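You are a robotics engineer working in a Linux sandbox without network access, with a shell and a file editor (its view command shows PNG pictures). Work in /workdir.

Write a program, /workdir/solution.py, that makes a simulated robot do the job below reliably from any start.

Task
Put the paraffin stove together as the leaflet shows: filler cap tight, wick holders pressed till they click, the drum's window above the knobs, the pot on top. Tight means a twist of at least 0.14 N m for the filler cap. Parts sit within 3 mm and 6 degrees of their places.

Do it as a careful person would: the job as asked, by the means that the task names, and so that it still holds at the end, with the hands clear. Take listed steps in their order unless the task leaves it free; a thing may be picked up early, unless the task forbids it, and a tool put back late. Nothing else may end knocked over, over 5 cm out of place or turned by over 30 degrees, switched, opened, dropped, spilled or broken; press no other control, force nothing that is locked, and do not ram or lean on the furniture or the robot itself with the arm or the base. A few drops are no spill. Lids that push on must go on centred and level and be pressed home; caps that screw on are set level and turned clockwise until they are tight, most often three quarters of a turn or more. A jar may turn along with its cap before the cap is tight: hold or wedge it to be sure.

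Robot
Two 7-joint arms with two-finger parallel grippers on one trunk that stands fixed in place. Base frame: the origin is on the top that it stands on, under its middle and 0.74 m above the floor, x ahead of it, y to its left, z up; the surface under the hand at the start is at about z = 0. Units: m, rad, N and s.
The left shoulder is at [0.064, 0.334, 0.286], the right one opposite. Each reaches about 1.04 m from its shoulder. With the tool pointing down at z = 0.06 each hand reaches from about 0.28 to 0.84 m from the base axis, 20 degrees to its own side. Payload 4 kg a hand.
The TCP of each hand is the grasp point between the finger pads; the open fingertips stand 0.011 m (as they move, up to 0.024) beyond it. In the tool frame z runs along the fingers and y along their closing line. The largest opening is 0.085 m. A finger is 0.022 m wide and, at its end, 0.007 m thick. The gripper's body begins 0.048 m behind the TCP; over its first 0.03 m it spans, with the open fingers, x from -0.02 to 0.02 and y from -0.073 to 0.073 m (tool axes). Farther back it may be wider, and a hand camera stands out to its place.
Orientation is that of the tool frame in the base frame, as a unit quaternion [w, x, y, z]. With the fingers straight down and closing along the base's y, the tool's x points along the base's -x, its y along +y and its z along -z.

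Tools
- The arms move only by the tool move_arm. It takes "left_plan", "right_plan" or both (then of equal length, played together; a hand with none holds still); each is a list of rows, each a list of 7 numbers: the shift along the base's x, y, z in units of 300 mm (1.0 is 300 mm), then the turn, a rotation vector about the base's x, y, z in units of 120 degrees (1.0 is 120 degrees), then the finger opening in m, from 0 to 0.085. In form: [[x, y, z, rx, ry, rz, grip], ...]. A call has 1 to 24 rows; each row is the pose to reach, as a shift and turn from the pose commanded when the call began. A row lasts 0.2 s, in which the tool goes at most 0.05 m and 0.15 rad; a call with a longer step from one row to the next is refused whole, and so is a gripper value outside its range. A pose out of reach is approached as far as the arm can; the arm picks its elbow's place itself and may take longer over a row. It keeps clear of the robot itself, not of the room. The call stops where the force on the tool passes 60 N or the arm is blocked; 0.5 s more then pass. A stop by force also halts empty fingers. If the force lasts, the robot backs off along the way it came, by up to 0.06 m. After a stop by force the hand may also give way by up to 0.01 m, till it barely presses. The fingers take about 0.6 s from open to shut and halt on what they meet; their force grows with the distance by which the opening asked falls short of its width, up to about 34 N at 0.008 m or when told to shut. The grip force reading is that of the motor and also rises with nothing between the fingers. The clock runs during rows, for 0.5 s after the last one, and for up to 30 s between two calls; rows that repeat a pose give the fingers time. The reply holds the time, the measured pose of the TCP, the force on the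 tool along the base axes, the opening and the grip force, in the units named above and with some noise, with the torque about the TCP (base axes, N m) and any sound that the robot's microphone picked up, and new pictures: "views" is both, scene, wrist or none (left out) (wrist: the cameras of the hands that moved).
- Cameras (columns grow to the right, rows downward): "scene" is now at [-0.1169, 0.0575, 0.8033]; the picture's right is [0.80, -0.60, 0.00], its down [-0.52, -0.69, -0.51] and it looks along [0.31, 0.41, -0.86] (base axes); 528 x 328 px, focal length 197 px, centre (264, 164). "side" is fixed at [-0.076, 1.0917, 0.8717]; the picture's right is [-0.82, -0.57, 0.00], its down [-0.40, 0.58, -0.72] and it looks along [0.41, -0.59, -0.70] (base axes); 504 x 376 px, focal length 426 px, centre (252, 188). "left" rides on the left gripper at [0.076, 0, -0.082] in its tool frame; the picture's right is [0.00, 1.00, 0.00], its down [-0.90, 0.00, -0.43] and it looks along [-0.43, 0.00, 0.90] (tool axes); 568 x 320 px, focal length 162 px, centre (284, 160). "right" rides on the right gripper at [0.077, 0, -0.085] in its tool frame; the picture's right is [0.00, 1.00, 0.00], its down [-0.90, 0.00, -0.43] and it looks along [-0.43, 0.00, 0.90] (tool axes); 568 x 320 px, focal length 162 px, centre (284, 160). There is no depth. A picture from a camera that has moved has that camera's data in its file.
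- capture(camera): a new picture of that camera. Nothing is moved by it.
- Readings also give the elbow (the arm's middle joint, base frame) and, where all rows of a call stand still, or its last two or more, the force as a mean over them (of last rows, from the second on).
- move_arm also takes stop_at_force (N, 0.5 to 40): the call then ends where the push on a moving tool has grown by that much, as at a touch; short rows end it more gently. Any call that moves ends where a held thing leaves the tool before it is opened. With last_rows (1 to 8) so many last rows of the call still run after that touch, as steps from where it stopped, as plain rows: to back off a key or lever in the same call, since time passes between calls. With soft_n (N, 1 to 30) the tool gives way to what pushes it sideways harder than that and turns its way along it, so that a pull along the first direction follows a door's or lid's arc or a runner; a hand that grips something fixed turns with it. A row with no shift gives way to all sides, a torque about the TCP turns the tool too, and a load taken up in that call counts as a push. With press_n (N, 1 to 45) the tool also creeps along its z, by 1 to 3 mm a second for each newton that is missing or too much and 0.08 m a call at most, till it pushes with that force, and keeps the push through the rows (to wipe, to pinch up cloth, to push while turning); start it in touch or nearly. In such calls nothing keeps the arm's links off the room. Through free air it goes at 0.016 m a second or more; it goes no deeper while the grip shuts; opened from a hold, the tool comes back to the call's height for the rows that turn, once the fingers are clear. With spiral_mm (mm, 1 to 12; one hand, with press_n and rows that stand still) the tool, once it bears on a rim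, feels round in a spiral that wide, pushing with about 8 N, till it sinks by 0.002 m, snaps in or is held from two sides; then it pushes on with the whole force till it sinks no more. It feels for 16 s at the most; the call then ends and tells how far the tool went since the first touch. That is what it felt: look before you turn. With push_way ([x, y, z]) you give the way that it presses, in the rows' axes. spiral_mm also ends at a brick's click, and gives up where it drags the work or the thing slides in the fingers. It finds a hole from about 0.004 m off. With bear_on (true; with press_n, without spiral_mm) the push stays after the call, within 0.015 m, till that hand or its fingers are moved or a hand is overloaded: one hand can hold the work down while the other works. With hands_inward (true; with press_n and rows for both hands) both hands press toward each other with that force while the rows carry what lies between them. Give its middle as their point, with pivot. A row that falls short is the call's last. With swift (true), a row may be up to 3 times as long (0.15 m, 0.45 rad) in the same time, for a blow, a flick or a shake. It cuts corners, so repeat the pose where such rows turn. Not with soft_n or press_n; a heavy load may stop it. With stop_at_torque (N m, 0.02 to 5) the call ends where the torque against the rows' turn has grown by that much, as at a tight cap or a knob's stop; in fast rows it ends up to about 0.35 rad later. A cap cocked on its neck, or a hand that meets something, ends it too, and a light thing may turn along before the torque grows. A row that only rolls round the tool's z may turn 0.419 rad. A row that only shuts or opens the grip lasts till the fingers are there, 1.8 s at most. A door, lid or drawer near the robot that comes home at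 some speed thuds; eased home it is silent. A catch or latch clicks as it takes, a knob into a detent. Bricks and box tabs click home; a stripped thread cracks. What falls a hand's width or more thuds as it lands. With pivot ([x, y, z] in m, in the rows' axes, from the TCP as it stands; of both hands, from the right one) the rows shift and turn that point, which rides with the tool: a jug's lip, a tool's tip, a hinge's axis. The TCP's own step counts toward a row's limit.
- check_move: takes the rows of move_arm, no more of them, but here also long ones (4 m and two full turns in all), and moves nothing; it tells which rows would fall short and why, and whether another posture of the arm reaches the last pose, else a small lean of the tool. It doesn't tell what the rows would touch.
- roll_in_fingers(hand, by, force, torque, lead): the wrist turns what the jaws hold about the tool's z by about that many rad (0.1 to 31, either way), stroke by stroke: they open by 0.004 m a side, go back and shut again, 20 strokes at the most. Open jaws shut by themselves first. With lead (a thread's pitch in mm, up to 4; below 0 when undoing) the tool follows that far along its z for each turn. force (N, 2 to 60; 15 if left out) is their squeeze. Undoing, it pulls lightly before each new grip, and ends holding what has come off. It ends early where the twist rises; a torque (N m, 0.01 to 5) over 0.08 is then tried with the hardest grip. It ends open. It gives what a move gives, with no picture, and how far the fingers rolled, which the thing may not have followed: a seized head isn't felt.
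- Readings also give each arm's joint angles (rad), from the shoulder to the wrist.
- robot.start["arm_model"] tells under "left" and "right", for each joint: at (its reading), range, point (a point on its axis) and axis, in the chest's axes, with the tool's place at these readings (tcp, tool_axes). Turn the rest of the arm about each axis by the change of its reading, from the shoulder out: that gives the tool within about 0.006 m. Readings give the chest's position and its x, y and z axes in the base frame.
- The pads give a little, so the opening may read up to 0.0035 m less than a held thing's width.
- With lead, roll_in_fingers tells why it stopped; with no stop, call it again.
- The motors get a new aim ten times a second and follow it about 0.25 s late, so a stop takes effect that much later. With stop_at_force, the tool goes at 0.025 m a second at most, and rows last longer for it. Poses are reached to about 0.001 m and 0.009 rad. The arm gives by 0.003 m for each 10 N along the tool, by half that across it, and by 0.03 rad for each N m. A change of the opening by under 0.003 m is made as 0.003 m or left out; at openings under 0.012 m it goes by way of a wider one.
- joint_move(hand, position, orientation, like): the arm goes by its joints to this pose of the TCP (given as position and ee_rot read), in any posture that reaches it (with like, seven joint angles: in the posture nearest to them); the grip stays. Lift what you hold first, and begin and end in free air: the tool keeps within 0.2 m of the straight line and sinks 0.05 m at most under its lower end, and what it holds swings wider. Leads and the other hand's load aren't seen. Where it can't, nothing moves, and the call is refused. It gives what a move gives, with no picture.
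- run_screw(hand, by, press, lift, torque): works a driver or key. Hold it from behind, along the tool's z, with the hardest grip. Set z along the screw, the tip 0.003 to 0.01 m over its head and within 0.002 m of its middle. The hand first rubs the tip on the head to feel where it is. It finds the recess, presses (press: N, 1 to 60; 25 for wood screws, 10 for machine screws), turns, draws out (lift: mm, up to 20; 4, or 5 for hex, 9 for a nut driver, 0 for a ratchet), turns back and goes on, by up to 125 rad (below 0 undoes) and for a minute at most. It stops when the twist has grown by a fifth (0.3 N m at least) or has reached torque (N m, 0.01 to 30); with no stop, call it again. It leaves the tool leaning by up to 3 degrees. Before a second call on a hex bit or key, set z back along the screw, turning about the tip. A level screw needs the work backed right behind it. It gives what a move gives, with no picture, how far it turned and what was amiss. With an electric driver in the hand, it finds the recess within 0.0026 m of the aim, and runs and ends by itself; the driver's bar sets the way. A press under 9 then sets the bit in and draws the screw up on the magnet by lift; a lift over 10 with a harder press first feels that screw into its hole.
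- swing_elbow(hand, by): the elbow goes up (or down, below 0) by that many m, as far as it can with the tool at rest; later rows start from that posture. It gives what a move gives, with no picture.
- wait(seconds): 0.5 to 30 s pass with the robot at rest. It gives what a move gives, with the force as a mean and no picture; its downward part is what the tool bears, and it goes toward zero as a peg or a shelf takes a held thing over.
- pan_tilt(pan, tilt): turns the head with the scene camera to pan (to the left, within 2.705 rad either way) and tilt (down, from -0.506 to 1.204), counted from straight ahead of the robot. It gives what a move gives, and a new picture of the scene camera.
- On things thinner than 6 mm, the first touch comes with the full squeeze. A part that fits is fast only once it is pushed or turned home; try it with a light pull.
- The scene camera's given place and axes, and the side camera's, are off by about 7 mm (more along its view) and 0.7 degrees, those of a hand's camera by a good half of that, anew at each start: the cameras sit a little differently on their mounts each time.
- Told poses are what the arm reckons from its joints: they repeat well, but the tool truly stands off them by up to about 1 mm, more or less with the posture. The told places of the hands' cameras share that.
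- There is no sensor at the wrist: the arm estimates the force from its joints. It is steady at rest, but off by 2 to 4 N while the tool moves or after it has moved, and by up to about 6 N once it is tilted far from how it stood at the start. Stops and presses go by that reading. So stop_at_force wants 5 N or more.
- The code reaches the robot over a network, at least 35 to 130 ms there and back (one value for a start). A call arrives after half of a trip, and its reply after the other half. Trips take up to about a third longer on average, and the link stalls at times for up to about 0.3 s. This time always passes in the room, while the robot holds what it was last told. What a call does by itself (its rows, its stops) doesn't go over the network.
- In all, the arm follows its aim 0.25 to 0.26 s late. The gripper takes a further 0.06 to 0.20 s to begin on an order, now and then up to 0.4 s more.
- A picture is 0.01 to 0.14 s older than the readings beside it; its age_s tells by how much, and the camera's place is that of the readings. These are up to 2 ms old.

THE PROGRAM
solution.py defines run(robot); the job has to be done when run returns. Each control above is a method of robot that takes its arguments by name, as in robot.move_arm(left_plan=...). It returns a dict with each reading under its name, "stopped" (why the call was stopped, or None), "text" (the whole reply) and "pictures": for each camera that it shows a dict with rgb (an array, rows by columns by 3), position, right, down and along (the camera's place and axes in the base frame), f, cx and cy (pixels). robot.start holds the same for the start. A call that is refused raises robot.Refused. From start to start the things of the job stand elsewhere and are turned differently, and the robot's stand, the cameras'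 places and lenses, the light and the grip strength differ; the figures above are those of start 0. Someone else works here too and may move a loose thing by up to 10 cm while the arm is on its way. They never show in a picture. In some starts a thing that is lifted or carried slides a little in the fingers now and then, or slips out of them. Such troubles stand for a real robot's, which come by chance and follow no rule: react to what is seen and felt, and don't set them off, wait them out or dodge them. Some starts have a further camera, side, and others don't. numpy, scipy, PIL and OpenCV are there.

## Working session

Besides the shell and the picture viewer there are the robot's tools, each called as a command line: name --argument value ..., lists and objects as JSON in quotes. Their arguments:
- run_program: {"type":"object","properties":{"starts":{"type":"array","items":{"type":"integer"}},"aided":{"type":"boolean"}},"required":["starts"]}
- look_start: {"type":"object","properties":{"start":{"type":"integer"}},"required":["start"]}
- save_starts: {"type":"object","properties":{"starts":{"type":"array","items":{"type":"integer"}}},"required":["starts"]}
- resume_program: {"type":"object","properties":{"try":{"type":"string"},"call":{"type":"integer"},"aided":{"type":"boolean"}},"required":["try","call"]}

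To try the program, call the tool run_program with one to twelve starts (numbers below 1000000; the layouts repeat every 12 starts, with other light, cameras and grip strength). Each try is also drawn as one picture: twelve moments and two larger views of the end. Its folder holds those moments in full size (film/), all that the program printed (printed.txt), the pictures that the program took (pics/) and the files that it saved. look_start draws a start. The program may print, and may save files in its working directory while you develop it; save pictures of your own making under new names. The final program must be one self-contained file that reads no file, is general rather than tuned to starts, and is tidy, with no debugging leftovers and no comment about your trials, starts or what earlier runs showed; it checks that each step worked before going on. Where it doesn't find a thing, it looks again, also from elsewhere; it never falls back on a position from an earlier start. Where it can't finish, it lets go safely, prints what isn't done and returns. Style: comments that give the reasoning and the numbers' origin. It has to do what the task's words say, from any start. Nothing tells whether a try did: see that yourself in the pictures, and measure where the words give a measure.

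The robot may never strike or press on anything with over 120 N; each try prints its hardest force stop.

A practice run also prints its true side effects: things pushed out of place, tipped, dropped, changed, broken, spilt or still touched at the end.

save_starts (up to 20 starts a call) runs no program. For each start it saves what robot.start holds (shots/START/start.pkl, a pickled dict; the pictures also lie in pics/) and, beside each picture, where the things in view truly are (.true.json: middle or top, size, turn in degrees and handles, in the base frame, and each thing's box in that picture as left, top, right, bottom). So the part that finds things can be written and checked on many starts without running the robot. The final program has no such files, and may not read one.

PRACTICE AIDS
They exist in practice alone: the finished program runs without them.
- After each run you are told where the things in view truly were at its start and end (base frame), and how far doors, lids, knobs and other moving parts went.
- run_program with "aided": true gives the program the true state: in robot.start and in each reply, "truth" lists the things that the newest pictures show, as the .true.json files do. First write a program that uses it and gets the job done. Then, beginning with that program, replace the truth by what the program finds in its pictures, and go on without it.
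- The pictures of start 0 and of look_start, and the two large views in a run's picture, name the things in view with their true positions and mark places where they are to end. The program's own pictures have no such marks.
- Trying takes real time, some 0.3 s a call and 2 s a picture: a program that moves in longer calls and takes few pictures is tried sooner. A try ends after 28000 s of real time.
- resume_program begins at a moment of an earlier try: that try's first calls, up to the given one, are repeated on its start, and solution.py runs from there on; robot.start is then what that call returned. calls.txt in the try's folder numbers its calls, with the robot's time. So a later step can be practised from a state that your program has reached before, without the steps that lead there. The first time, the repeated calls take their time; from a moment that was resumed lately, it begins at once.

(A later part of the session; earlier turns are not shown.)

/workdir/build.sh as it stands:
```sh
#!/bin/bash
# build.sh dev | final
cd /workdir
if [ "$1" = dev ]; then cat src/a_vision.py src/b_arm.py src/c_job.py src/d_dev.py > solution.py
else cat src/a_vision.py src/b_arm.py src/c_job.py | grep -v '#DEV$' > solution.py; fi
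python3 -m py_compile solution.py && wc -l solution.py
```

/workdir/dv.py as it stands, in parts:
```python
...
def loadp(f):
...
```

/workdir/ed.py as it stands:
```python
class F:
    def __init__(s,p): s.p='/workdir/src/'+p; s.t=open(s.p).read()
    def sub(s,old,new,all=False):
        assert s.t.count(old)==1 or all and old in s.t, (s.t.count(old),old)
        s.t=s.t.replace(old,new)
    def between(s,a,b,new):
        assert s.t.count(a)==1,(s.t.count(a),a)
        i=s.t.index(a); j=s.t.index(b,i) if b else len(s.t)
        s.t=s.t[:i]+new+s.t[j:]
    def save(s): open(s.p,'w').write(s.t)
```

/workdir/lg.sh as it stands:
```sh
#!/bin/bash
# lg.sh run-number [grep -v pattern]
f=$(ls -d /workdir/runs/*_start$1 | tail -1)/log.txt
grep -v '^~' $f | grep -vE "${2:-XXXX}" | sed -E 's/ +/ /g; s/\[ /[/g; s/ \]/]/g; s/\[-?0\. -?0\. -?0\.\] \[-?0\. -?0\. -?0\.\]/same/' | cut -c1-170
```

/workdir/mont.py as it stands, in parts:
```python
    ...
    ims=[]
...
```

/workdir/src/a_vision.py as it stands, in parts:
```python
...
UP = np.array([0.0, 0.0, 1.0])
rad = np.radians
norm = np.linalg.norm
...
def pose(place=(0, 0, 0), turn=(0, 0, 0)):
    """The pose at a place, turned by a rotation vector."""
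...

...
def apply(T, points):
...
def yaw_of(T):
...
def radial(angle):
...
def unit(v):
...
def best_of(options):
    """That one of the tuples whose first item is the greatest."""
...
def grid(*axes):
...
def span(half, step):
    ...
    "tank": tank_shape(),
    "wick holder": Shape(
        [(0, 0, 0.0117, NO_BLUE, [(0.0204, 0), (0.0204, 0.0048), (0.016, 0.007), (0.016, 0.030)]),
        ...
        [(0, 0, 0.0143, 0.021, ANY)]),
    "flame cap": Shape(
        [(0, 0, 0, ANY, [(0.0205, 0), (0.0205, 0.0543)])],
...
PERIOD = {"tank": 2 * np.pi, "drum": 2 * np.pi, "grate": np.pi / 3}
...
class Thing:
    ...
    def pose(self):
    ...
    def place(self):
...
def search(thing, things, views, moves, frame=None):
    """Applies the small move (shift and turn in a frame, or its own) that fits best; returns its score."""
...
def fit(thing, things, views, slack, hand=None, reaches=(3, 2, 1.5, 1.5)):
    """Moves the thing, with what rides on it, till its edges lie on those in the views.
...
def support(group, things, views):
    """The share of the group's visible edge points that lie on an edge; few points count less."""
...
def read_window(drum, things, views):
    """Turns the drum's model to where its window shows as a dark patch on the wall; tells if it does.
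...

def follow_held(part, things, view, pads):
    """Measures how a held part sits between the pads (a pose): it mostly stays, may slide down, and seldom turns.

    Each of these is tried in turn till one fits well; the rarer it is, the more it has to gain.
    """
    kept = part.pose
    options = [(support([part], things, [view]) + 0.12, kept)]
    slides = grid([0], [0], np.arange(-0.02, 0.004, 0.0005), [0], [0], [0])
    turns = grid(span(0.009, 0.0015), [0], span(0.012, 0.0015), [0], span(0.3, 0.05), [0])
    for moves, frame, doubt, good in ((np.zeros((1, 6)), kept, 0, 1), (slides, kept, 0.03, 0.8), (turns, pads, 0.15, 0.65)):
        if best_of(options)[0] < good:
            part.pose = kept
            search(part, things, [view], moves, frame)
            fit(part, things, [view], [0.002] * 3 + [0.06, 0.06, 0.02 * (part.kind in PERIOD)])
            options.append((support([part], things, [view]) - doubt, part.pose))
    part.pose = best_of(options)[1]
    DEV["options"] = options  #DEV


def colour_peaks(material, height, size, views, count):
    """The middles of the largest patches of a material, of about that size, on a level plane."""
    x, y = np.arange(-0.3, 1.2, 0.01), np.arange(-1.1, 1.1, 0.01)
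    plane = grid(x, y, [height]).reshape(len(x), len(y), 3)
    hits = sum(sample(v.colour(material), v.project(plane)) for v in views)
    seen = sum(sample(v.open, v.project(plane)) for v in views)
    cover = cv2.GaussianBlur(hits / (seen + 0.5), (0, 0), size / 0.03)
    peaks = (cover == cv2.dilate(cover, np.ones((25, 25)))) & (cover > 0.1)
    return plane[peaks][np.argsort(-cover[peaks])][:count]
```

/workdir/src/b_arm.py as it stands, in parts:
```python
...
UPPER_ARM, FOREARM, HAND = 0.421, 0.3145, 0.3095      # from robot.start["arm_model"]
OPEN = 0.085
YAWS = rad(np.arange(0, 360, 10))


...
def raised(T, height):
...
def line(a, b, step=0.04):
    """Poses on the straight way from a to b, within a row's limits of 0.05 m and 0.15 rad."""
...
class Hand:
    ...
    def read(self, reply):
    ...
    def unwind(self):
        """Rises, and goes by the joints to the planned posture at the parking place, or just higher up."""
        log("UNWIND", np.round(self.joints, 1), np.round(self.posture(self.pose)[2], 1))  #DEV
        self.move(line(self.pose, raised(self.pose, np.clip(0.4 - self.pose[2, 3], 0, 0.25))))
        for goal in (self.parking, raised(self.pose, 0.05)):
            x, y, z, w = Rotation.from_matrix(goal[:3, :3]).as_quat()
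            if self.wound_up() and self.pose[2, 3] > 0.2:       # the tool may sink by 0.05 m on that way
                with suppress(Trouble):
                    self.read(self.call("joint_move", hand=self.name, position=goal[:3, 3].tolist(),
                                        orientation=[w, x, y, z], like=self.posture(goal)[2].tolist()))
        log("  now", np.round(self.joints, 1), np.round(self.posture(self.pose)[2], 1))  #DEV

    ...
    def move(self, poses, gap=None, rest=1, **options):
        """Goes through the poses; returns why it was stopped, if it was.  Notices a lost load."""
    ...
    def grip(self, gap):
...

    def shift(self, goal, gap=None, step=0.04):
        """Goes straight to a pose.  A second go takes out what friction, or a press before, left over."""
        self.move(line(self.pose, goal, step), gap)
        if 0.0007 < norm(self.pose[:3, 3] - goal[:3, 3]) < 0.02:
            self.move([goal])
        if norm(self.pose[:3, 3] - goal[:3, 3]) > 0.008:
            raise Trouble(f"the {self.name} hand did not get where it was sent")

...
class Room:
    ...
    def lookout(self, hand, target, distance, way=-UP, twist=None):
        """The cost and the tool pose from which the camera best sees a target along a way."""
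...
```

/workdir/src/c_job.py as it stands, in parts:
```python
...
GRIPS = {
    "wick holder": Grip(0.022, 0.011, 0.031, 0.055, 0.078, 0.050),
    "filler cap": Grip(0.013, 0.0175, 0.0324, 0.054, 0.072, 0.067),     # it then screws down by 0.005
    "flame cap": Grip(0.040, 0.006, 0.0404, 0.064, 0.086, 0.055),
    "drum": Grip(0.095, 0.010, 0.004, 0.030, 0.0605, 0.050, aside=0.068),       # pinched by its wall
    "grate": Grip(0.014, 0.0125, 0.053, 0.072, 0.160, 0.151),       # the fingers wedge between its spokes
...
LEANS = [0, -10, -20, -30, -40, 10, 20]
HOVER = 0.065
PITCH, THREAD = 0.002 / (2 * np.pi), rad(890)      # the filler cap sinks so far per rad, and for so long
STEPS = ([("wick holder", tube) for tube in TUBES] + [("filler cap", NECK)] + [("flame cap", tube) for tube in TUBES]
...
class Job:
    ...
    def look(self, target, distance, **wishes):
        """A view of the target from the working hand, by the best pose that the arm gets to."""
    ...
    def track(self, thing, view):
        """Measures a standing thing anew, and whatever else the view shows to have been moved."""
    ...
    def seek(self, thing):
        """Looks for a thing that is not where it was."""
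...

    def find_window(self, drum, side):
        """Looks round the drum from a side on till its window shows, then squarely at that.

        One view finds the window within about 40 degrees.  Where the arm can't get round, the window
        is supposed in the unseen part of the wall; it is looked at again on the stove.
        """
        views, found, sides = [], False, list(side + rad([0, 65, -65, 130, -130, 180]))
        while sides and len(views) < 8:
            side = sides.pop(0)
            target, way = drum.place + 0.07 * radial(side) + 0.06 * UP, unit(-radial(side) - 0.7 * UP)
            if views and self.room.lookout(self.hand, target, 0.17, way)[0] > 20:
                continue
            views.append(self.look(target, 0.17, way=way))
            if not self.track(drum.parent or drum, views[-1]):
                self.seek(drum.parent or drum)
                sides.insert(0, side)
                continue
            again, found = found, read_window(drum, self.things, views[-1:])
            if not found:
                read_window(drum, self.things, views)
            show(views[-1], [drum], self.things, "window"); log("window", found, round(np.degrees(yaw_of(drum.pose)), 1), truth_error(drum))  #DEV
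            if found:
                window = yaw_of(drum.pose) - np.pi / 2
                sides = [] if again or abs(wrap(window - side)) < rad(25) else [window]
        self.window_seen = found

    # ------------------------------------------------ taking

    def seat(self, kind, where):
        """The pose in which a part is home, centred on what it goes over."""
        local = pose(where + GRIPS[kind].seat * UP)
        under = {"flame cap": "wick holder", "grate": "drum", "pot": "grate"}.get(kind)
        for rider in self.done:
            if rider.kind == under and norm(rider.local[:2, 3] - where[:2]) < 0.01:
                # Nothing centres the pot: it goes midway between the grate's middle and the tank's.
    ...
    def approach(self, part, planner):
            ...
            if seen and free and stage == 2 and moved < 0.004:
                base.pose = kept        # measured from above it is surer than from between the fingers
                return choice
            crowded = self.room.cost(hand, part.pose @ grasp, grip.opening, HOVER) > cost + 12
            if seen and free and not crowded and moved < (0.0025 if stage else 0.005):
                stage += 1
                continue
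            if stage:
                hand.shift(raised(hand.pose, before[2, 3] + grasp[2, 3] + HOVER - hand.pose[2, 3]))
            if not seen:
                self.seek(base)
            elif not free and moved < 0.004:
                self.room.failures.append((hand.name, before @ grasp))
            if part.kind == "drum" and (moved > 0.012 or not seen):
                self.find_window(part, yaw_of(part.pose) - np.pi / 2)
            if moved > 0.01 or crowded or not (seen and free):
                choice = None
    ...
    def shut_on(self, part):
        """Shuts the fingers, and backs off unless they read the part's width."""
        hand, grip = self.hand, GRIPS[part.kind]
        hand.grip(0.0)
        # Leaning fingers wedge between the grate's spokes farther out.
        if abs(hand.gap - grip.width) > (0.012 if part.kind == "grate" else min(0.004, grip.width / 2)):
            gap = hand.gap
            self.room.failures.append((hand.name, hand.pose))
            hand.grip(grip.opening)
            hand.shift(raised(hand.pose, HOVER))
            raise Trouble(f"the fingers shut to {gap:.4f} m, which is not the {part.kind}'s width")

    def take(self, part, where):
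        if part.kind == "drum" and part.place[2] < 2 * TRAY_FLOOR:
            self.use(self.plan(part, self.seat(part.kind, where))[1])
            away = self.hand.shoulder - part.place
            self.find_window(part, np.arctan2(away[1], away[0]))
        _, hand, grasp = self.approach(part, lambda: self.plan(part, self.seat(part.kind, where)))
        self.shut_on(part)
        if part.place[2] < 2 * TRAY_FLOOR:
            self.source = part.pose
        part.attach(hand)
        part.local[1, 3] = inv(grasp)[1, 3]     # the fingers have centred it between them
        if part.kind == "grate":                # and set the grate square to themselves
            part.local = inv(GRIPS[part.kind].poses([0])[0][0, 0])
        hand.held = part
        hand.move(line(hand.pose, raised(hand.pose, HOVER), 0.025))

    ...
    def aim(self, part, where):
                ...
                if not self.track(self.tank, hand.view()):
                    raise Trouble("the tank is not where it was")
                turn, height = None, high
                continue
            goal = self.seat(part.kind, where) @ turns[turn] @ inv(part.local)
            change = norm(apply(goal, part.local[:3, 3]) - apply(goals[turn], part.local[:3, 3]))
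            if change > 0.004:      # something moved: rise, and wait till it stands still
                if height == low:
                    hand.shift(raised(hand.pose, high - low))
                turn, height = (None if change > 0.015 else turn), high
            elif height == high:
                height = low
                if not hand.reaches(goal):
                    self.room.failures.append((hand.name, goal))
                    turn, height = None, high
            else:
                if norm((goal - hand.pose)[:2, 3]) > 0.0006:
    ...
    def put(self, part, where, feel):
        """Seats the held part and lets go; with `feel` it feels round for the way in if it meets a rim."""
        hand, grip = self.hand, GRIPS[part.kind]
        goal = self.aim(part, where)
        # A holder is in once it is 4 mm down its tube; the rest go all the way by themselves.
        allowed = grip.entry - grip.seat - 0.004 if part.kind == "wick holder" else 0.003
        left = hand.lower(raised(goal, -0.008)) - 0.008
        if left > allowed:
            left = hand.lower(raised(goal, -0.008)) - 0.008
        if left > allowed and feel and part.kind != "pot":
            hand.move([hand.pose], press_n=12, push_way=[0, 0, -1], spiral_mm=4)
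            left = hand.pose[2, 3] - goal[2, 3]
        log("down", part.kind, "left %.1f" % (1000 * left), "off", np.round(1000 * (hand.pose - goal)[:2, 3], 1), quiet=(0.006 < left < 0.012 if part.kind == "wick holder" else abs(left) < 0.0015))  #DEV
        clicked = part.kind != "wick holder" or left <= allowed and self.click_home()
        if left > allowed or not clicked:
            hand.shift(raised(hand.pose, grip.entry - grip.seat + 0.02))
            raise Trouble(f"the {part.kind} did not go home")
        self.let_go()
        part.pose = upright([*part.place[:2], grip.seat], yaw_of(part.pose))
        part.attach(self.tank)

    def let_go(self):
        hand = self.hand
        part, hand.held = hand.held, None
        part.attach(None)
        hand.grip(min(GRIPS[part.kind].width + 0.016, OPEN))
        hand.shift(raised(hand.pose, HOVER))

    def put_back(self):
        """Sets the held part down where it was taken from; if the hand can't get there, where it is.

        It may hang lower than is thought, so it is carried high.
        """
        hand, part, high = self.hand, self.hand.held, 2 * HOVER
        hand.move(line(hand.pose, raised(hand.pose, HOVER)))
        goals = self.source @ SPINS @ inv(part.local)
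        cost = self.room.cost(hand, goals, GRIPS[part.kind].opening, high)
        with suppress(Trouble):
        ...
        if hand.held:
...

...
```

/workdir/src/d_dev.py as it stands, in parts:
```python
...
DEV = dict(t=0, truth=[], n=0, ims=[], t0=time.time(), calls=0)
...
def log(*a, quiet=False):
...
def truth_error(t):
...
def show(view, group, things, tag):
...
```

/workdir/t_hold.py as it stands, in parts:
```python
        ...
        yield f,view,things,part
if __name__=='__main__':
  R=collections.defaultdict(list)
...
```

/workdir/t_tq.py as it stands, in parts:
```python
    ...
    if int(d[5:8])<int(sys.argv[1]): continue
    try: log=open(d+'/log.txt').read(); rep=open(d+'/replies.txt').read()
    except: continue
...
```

```bash
cd /workdir && for s in 7 14; do echo "=== $s"; ./lg.sh $s "other|found|track|mount|trays|inspect (wick|flame)|END" | cut -c1-200 | head -40; done; for s in 13 28 17 18 20 21; do echo "=== $s"; ./lg.sh $s "other|found|track|mount|trays|inspect (wick|flame|filler)|END|window True|hold" | head -12; done
```

```text
=== 7
 139.9 c68 route left 5.7 (0.15, 0, 0.01, 0.1, 18)
 144.7 c69 move l [0.189 -0.292 0.15] err [1.9 0.4 46.] F [2.3, -0.6, 0.0] gap 0.0552 q [1.4 0.8 -0. 1.2 0.1 1. -0.4] dq 0.04 
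 144.7 c70 TROUBLE the left hand did not get where it was sent (it fell short) T[-0.9 -0. 0.]
 144.7 c70 route left 12.2 (0, 0, 0.0, 0.0, 8)
 243.1 c137 hold [0.56, 0.59, 0.66] [2. -0.4 -2.8] [0.6 1.9 0.2] T[-0. -0.6 2.9] tilt 1 L[-0.7 -0.4 19.2]
 247.2 c140 down filler cap left 3.2 off [-0.5 -1.]
 248.8 c142 TROUBLE the filler cap did not go home T[-0. -0.1 2.7] tilt 1
 251.0 c144 hold [0.63, 0.64, 0.61, 0.49] [0.4 0.6 0.6] [0.3 1.8 0.1] T[-0. 0. 2.9] tilt 1 L[0. 0.2 19.9]
 255.8 c149 hold [0.79, 0.68, 0.64] same T[0.2 -0.6 2.2] tilt 1 L[-0.4 0.4 19.2]
 257.6 c150 down filler cap left 2.6 off [-1.1 -1.1]
 261.1 c154 inspect filler cap [-0.5 -2.] turn 0.0 0.5 T[-1.6 -0.3 -0.5]
 380.4 c211 turn 62 902 True -0.23 -0.19 yaw 114.0 z 0.062 T[0.5 2. 0.] yaw -0.3
 388.1 c218 turn 19 921 False 0.37 0.46 yaw 113.0 z 0.062 T[0.6 1.8 0.] yaw -0.4
 481.1 c280 look [0.282 0.391 0.066] 0.17 7.5
 489.0 c282 window False 122.0 T[0.4 -0.6 -0.] yaw 158.0
 492.7 c284 window True -36.2 T[1.1 0.9 -0.] yaw -0.2
 494.8 c286 window True -36.1 T[1. 0.2 -0.] yaw -0.1
 533.0 c310 window True -62.9 T[0.5 0. 0.] yaw 0.1
 533.0 c311 plan grate right 6.2 lean 0
 546.4 c315 route right 8.3 (0.24, 0.05, 0.01, 1.3, 42)
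=== 14
 247.4 c136 hold [0.53, 0.61, 0.52, 0.77] [9.1 -0.2 -9.4] [-0.2 1.2 -0.1] T[-0.3 -5. 12.2] L[-1.8 0.1 20.4]
 250.3 c139 hold [0.7, 0.73, 0.68] [0.6 0.4 0.7] [-0.9 2. -0.3] T[-0.5 -5.6 10.5] tilt 1 L[-1.4 0.2 19.4]
 267.6 c148 TROUBLE the filler cap met something above its seat T[-0.2 -6.6 -0.5]
 302.7 c173 inspect filler cap [-0.6 -0.5] turn 0.0 0.43 T[0.7 1.2 -0.5]
 423.2 c230 turn 62 901 True 0.11 -0.21 yaw 127.0 z 0.062 T[1.4 0.9 0.] yaw -0.9
 431.6 c237 turn 19 920 False 0.75 0.61 yaw 127.0 z 0.062 T[1.5 1. 0.] yaw -0.9
 526.2 c300 look [0.309 0.391 0.066] 0.17 7.3
 533.7 c302 window True -54.0 T[-0.5 -0.2 -0.] yaw -10.0
 570.2 c323 window True -98.4 T[-0.2 -0.5 0.] yaw -0.4
 570.2 c324 inspect drum [0.6 -0.1] turn 8.6 0.88 T[-0.2 -0.4 0.] yaw -0.4
 575.8 c326 inspect drum [0.6 -0.2] turn 8.6 0.82 T[-0.6 -0.3 0.] yaw -0.5
 575.8 c327 TROUBLE the drum sits 0.6 mm and 9 degrees off T[-0.6 -0.3 0.] yaw -0.5
 609.4 c349 window True -108.0 T[-0.1 -0.4 0.] yaw -1.0
 609.4 c350 plan grate right 6.2 lean 0
 625.5 c355 route right 17.4 (0.24, 0.05, 0.01, 10.4, 43)
=== 13
 344.5 c186 turn 58 897 True -0.31 -0.22 yaw 159.0 z 0.062 T[1.2 -0. 0.] yaw 0.2
 352.0 c192 turn 19 916 False 0.56 0.63 yaw 156.0 z 0.062 T[1. 0.2 0.] yaw 0.3
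=== 28
 343.8 c181 turn 120 480 False -0.01 0.13 yaw 29.0 z 0.064 T[-0.7 -3.2 0.] yaw -0.1
 400.9 c208 turn 62 902 True -0.08 -0.09 yaw -30.0 z 0.062 T[-0.7 -3. 0.] yaw -0.1
 408.1 c214 turn 19 921 False 0.35 0.36 yaw -30.0 z 0.062 T[-0.7 -3.1 0.] yaw -0.2
 516.6 c281 window False 120.0 T[-0.7 -1.6 0.] yaw -97.0
 518.9 c283 window False 134.0 T[-0.4 -1.8 0.] yaw -83.0
 530.0 c288 plan drum right 6.9 lean 30
 575.1 c317 plan grate right 11.7 lean 30
 575.1 c317 route right 6.2 (0.15, 0.05, 0.03, 5.6, 18)
 588.9 c325 move r [0.809 0.032 0.035] err [0. 0.2 3.5] F [2.0, 1.5, 4.2] gap 0.0596 q [0.3 1.3 -0.3 0.7 0. 0.7 0.5] dq 0.34 
 590.7 c326 move r [0.809 0.031 0.096] err [-0.3 -0.7 -3.6] F [1.4, -0.8, -4.0] gap 0.0544 q [0.3 1.2 -0.3 0.7 0. 0.8 0.5] dq 0.30 
 590.7 c326 route right 5.0 (0.15, 0.05, 0.028, 2.4, 14)
 635.5 c358 move r [0.539 -0.009 0.324] err [-0.7 0.4 -8.3] F [0.1, -0.4, 0.3] gap 0.0696 q [0.7 0.6 0.1 1. 0.1 1.4 -1.] dq 0.07 
=== 17
 271.6 c152 turn 120 360 False 0.06 0.11 yaw -23.0 z 0.065 T[0.7 -0.2 0.] yaw 0.2
 338.0 c184 turn 59 899 True 0.07 -0.08 yaw 160.0 z 0.062 T[0.7 -0.5 0.] yaw 0.3
 345.4 c190 turn 19 918 False 0.43 0.33 yaw 156.0 z 0.062 T[0.9 -0.2 0.] yaw 0.2
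=== 18
 257.9 c144 turn 120 359 False 0.02 0.18 yaw -26.0 z 0.065 T[0.8 0.2 0.] yaw -0.6
 325.6 c176 turn 59 899 True -0.27 -0.27 yaw 155.0 z 0.062 T[0.8 0.1 0.] yaw -0.4
 333.3 c183 turn 20 919 False 0.23 0.27 yaw 153.0 z 0.062 T[0.6 -0. 0.] yaw -0.4
=== 20
 252.2 c140 move l [0.382 0.356 0.097] err [2.9 -0.9 0.5] F [1.1, -0.2, 1.0] gap 0.0481 q [0.1 0.4 0.2 2.2 -0.2 0.6 -0.9] dq 0.23 
 334.6 c178 turn 65 903 True -0.2 -0.22 yaw 144.0 z 0.062 T[0.6 -0.5 0.] yaw 1.2
 342.2 c184 turn 19 923 False 0.31 0.33 yaw 143.0 z 0.062 T[0.5 -0.6 0.] yaw 1.1
=== 21
 233.7 c145 turn 37 37 True 0.05 -0.01 yaw -65.0 z 0.067 T[-0.6 0.3 0.] yaw 0.3
 264.9 c164 turn 48 225 True 0.16 0.03 yaw 108.0 z 0.066 T[-1. 0. 0.] yaw 0.1
 353.8 c208 turn 62 906 True -0.06 -0.16 yaw 152.0 z 0.062 T[-0.5 -0.2 0.] yaw 0.3
 360.5 c214 turn 19 925 False 0.39 0.22 yaw 152.0 z 0.062 T[-0.8 -0.3 0.] yaw 0.2
 562.0 c347 inspect pot [-0.4 1.2] turn 0.0 0.82 T[-1.7 0.5 -0.]
```

```bash
cd /workdir && cat > t_hold3.py <<'E'
"in-hand fit against the truth, from the nominal pose before the first look"
from dv import *
import re,collections,os
def cases():
    for d in sorted(glob.glob('runs/019_*')+glob.glob('runs/0[2-9][0-9]_*')):
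        if not os.path.exists(d+'/log.txt'): continue
        L=open(d+'/log.txt').read().split('\n');first=False
        for i,l in enumerate(L):
            if re.search(r'c\d+ plan ',l): first=True
            m=re.search(r'hold \[.*?\] \[(.*?)\] \[(.*?)\].* L\[(.*?)\]',l)
            if m and first:
                first=False
                pic=next(re.search(r'pic (\S+)',x)[1] for x in L[i:] if ' pic ' in x)
                yield d+'/'+pic+'.pkl',*[np.array(x.split(),float) for x in m.groups()]
def evaluate(fn):
    S=collections.defaultdict(list)
    for f,dp,dr,Lc in cases():
        v,things=loadp(f);part=next((t for t in things if t.parent is v.hand),None)
        if part is None: continue
        k=pose(turn=-rad(dr))@part.local;k[:3,3]=part.local[:3,3]-dp/1000;part.local=k
        c0=apply(k,part.shape.height/2*UP)*1000
        lead={'wick holder':.011,'filler cap':.0175,'flame cap':.006,'drum':.01,'grate':.0125,'pot':.01}[part.kind]
        fn(part,things,v,v.hand.pose@pose(lead*UP))
        c=apply(part.local,part.shape.height/2*UP)*1000
        S[part.kind].append((f[5:-4],c-Lc,Lc-c0,support([part],things,[v])))
    for k,v in S.items():
        e=np.array([x[1] for x in v]);print('%-12s n%3d'%(k,len(v)),'rms',np.round(np.sqrt((e**2).mean(0)),2),'mean',np.round(e.mean(0),2),'minsup %.2f'%min(x[3] for x in v))
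        for x in v:
            if norm(x[1])>2.6 or norm(x[2])>4: print('     ',x[0],'err',np.round(x[1],1),'true shift',np.round(x[2],1),'%.2f'%x[3])
def new(part, things, view, pads):
    kept = part.pose
    options = [(support([part], things, [view]) + 0.12, kept)]
    slides = grid([0], [0], np.arange(-0.02, -0.001, 0.0005), [0], [0], [0])
    turns = grid(span(0.003, 0.0015), [0], np.arange(0, 0.013, 0.0015), [0], span(0.3, 0.05), [0])
    for moves, frame, sink, doubt, good in ((np.zeros((1, 6)), kept, 0, 0, 1), (slides, kept, 0.002, 0.03, 0.8), (turns, pads, 0.002, 0.15, 0.65)):
        if best_of(options)[0] < good:
            part.pose = kept
            search(part, things, [view], moves, frame)
            fit(part, things, [view], [0.002, 0.002, sink, 0.06, 0.06, 0.02 * (part.kind in PERIOD)])
            if part.place[2] < kept[2, 3] + 0.001:
                options.append((support([part], things, [view]) - doubt, part.pose))
    part.pose = best_of(options)[1]
if __name__=='__main__':
    evaluate(follow_held);print();evaluate(new)
E
python3 t_hold3.py
```

```text
wick holder  n 54 rms [1.18 0.68 0.86] mean [-0.62 -0.05  0.26] minsup 0.39
      019_start12/o/011_tank err [-6.4 -0.3  5.6] true shift [-0.4 -0.5  0. ] 0.83
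      021_start17/o/018_tank err [0.3 0.9 0.7] true shift [ 0.1 -0.6 13.3] 0.58
filler cap   n 17 rms [1.08 0.37 0.36] mean [-0.85  0.14 -0.1 ] minsup 0.52
      019_start8/o/025_tank err [-2.6  0.7  0.1] true shift [2.7 0.3 0.3] 0.73
flame cap    n 48 rms [0.55 0.57 0.46] mean [-0.12 -0.1   0.27] minsup 0.67
      019_start8/o/050_tank err [-1.2  1.1 -0.5] true shift [ 1.4 -0.1  5.2] 0.86
drum         n 18 rms [0.8  0.71 0.79] mean [-0.16 -0.19 -0.63] minsup 0.82
      019_start8/o/067_tank err [-1.9  0.4 -0.4] true shift [-0.   0.3  4.4] 0.91
grate        n 17 rms [3.52 3.66 6.07] mean [-0.89  0.74 -1.63] minsup 0.09
      020_start11/o/079_tank err [ 1.2 -1.3 -0.3] true shift [1.6 1.2 4.8] 0.82
      020_start12/o/075_tank err [-14.2  14.9 -24.9] true shift [ 14.2 -14.9  24.9] 0.09
      021_start28/o/079_tank err [-1.3  0.6 -0.1] true shift [-1.8 -0.9  9.4] 0.74
pot          n 14 rms [0.58 0.62 0.58] mean [ 0.05  0.08 -0.17] minsup 0.70

wick holder  n 54 rms [0.91 0.7  0.44] mean [-0.62 -0.08  0.28] minsup 0.42
      019_start8/o/018_tank err [-1.6  2.   0.5] true shift [ 0.9 -0.7 -0.2] 0.62
      021_start17/o/018_tank err [0.3 0.9 0.7] true shift [ 0.1 -0.6 13.3] 0.58
filler cap   n 17 rms [1.03 0.39 0.37] mean [-0.83  0.21 -0.12] minsup 0.52
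flame cap    n 48 rms [0.58 0.56 0.54] mean [-0.19 -0.09  0.37] minsup 0.67
      019_start8/o/050_tank err [-1.2  1.1 -0.5] true shift [ 1.4 -0.1  5.2] 0.86
drum         n 18 rms [0.8 0.8 0.7] mean [-0.17 -0.1  -0.53] minsup 0.82
      019_start8/o/067_tank err [-1.9  0.4 -0.4] true shift [-0.   0.3  4.4] 0.91
grate        n 17 rms [3.52 3.66 6.07] mean [-0.9   0.74 -1.62] minsup 0.09
      020_start11/o/079_tank err [ 1.2 -1.3 -0.3] true shift [1.6 1.2 4.8] 0.82
      020_start12/o/075_tank err [-14.2  14.9 -24.9] true shift [ 14.2 -14.9  24.9] 0.09
      021_start28/o/079_tank err [-1.3  0.6 -0.1] true shift [-1.8 -0.9  9.4] 0.74
pot          n 14 rms [0.6  0.62 0.6 ] mean [-0.06  0.09 -0.02] minsup 0.70
```

```bash
cd /workdir && cat > t_e.py <<'E'
from ed import F
f=F('a_vision.py')
f.between('def follow_held','def colour_peaks','''def follow_held(part, things, view, pads):
    """Measures how a held part sits between the pads (a pose): it mostly stays, may slide down, and seldom turns.

    Each of these is tried in turn till one fits well; the rarer it is, the more it has to gain.
    One picture tells distance badly, so a fit that has the part rise is not believed.
    """
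    kept = part.pose
    options = [(support([part], things, [view]) + 0.12, kept)]
    slides = grid([0], [0], np.arange(-0.02, -0.001, 0.0005), [0], [0], [0])
    turns = grid(span(0.003, 0.0015), [0], np.arange(0, 0.013, 0.0015), [0], span(0.3, 0.05), [0])
    for moves, frame, sink, doubt, good in ((np.zeros((1, 6)), kept, 0, 0, 1), (slides, kept, 0.002, 0.03, 0.8),
                                            (turns, pads, 0.002, 0.15, 0.65)):
        if best_of(options)[0] < good:
            part.pose = kept
            search(part, things, [view], moves, frame)
            fit(part, things, [view], [0.002, 0.002, sink, 0.06, 0.06, 0.02 * (part.kind in PERIOD)])
            if part.place[2] < kept[2, 3] + 0.001:
                options.append((support([part], things, [view]) - doubt, part.pose))
    part.pose = best_of(options)[1]
    DEV["options"] = options  #DEV


''')
f.save()
f=F('c_job.py')
f.between('    def find_window','    # ------------------------------------------------ taking','''    def find_window(self, drum, side):
        """Looks round the drum from a side on till its window shows, and shows squarely enough.

        One view finds the window within about 50 degrees.  Where the arm can't get round, the window
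        is supposed in the unseen part of the wall; it is looked at again on the stove.
        """
        views, sides, best = [], list(side + rad([0, 65, -65, 130, -130, 180])), 0
        while sides and len(views) < 9 and best < 0.45:
            side = sides.pop(0)
            target, way = drum.place + 0.07 * radial(side) + 0.06 * UP, unit(-radial(side) - 0.7 * UP)
            if views and self.room.lookout(self.hand, target, 0.17, way)[0] > 20:
                continue
            views.append(self.look(target, 0.17, way=way))
            if not self.track(drum.parent or drum, views[-1]):
                self.seek(drum.parent or drum)
                sides.insert(0, side)
                continue
            kept = drum.pose
            found = read_window(drum, self.things, views[-1:])
            window = yaw_of(drum.pose) - np.pi / 2
            square = found * radial(window) @ unit(views[-1].eye - drum.place - 0.07 * radial(window) - 0.05 * UP)
            if square > best:
                sides, best = sides if best else list(window + rad([30, -30, 0])), square
            elif best:
                drum.pose = kept
            else:
                read_window(drum, self.things, views)
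            show(views[-1], [drum], self.things, "window"); log("window", found, round(float(square), 2), round(np.degrees(yaw_of(drum.pose)), 1), truth_error(drum))  #DEV
        self.window_seen = best > 0

''')
f.sub('''        hand.grip(min(GRIPS[part.kind].width + 0.016, OPEN))
        hand.shift(raised(hand.pose, HOVER))
''','''        hand.grip(min(GRIPS[part.kind].width + 0.016, OPEN))
        hand.rise()
''')
f.sub("hand.shift(raised(hand.pose, HOVER))","hand.rise()",all=True)
f.sub("hand.move(line(hand.pose, raised(hand.pose, HOVER)))","hand.rise()")
f.sub("hand.move(line(hand.pose, raised(hand.pose, HOVER), 0.025))","hand.rise(step=0.025)")
f.sub("hand.shift(raised(hand.pose, before[2, 3] + grasp[2, 3] + HOVER - hand.pose[2, 3]))","hand.rise(before[2, 3] + grasp[2, 3] + HOVER - hand.pose[2, 3])")
f.sub("hand.shift(raised(hand.pose, high - low))","hand.rise(high - low)")
f.sub("hand.shift(raised(hand.pose, grip.entry - grip.seat + 0.02))","hand.rise(grip.entry - grip.seat + 0.02)")
f.sub("HOVER = 0.065\n","")
f.save()
f=F('b_arm.py')
f.sub("OPEN = 0.085\n","OPEN = 0.085\nHOVER = 0.065       # so far over its grasp the fingers are clear of any part\n")
f.sub('''    def shift(self, goal, gap=None, step=0.04):
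        """Goes straight to a pose.  A second go takes out what friction, or a press before, left over."""
        self.move(line(self.pose, goal, step), gap)
''','''    def rise(self, height=HOVER, step=0.04):
        self.move(line(self.pose, raised(self.pose, height), step))

    def shift(self, goal):
        """Goes straight to a pose.  A second go takes out what friction, or a press before, left over."""
        self.move(line(self.pose, goal))
''')
f.sub("self.move(line(self.pose, raised(self.pose, np.clip(0.4 - self.pose[2, 3], 0, 0.25))))","self.rise(np.clip(0.4 - self.pose[2, 3], 0, 0.25))")
f.save()
E
python3 t_e.py && ./build.sh dev; grep -n "\.shift(" src/*.py | cut -c1-140; grep -h -B12 -A3 "left the\|leaves\|slipp" runs/020_start15/replies.txt | grep -iE "stopp|heard|sound|==" | head; grep -h -i "stopped" runs/020_start11/replies.txt | sort | uniq -c | sort -rn | cut -c1-260 | grep -v "push on" | head -5
```

```text
1714 solution.py
src/c_job.py:292:                hand.shift(raised(part.pose @ grasp, (HOVER, 0.036)[stage]))
src/c_job.py:371:                hand.shift(raised(goals[turn], height))
src/c_job.py:380:                hand.shift(raised(goals[turn], high + 0.08))
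src/c_job.py:398:                    hand.shift(raised(goal, low))
src/c_job.py:511:        hand.shift(axis @ grasp)
stopped in row 6 (left hand): the held thing left the tool; the commanded pose is now the measured one
== c325 capture {'camera': 'left'}
== c326 move_arm {}
      2 stopped in row 9 (left hand): the force on the tool changed by as much as was asked; the commanded pose now lies on the row's line, as far along as the tool got
      2 stopped in row 7 (left hand): the force on the tool changed by as much as was asked; the commanded pose now lies on the row's line, as far along as the tool got
      2 stopped in row 5 (left hand): the force on the tool changed by as much as was asked; the commanded pose now lies on the row's line, as far along as the tool got
      2 stopped in row 11 (left hand): the force on the tool changed by as much as was asked; the commanded pose now lies on the row's line, as far along as the tool got
      2 stopped in row 10 (left hand): the force on the tool changed by as much as was asked; the commanded pose now lies on the row's line, as far along as the tool got
```

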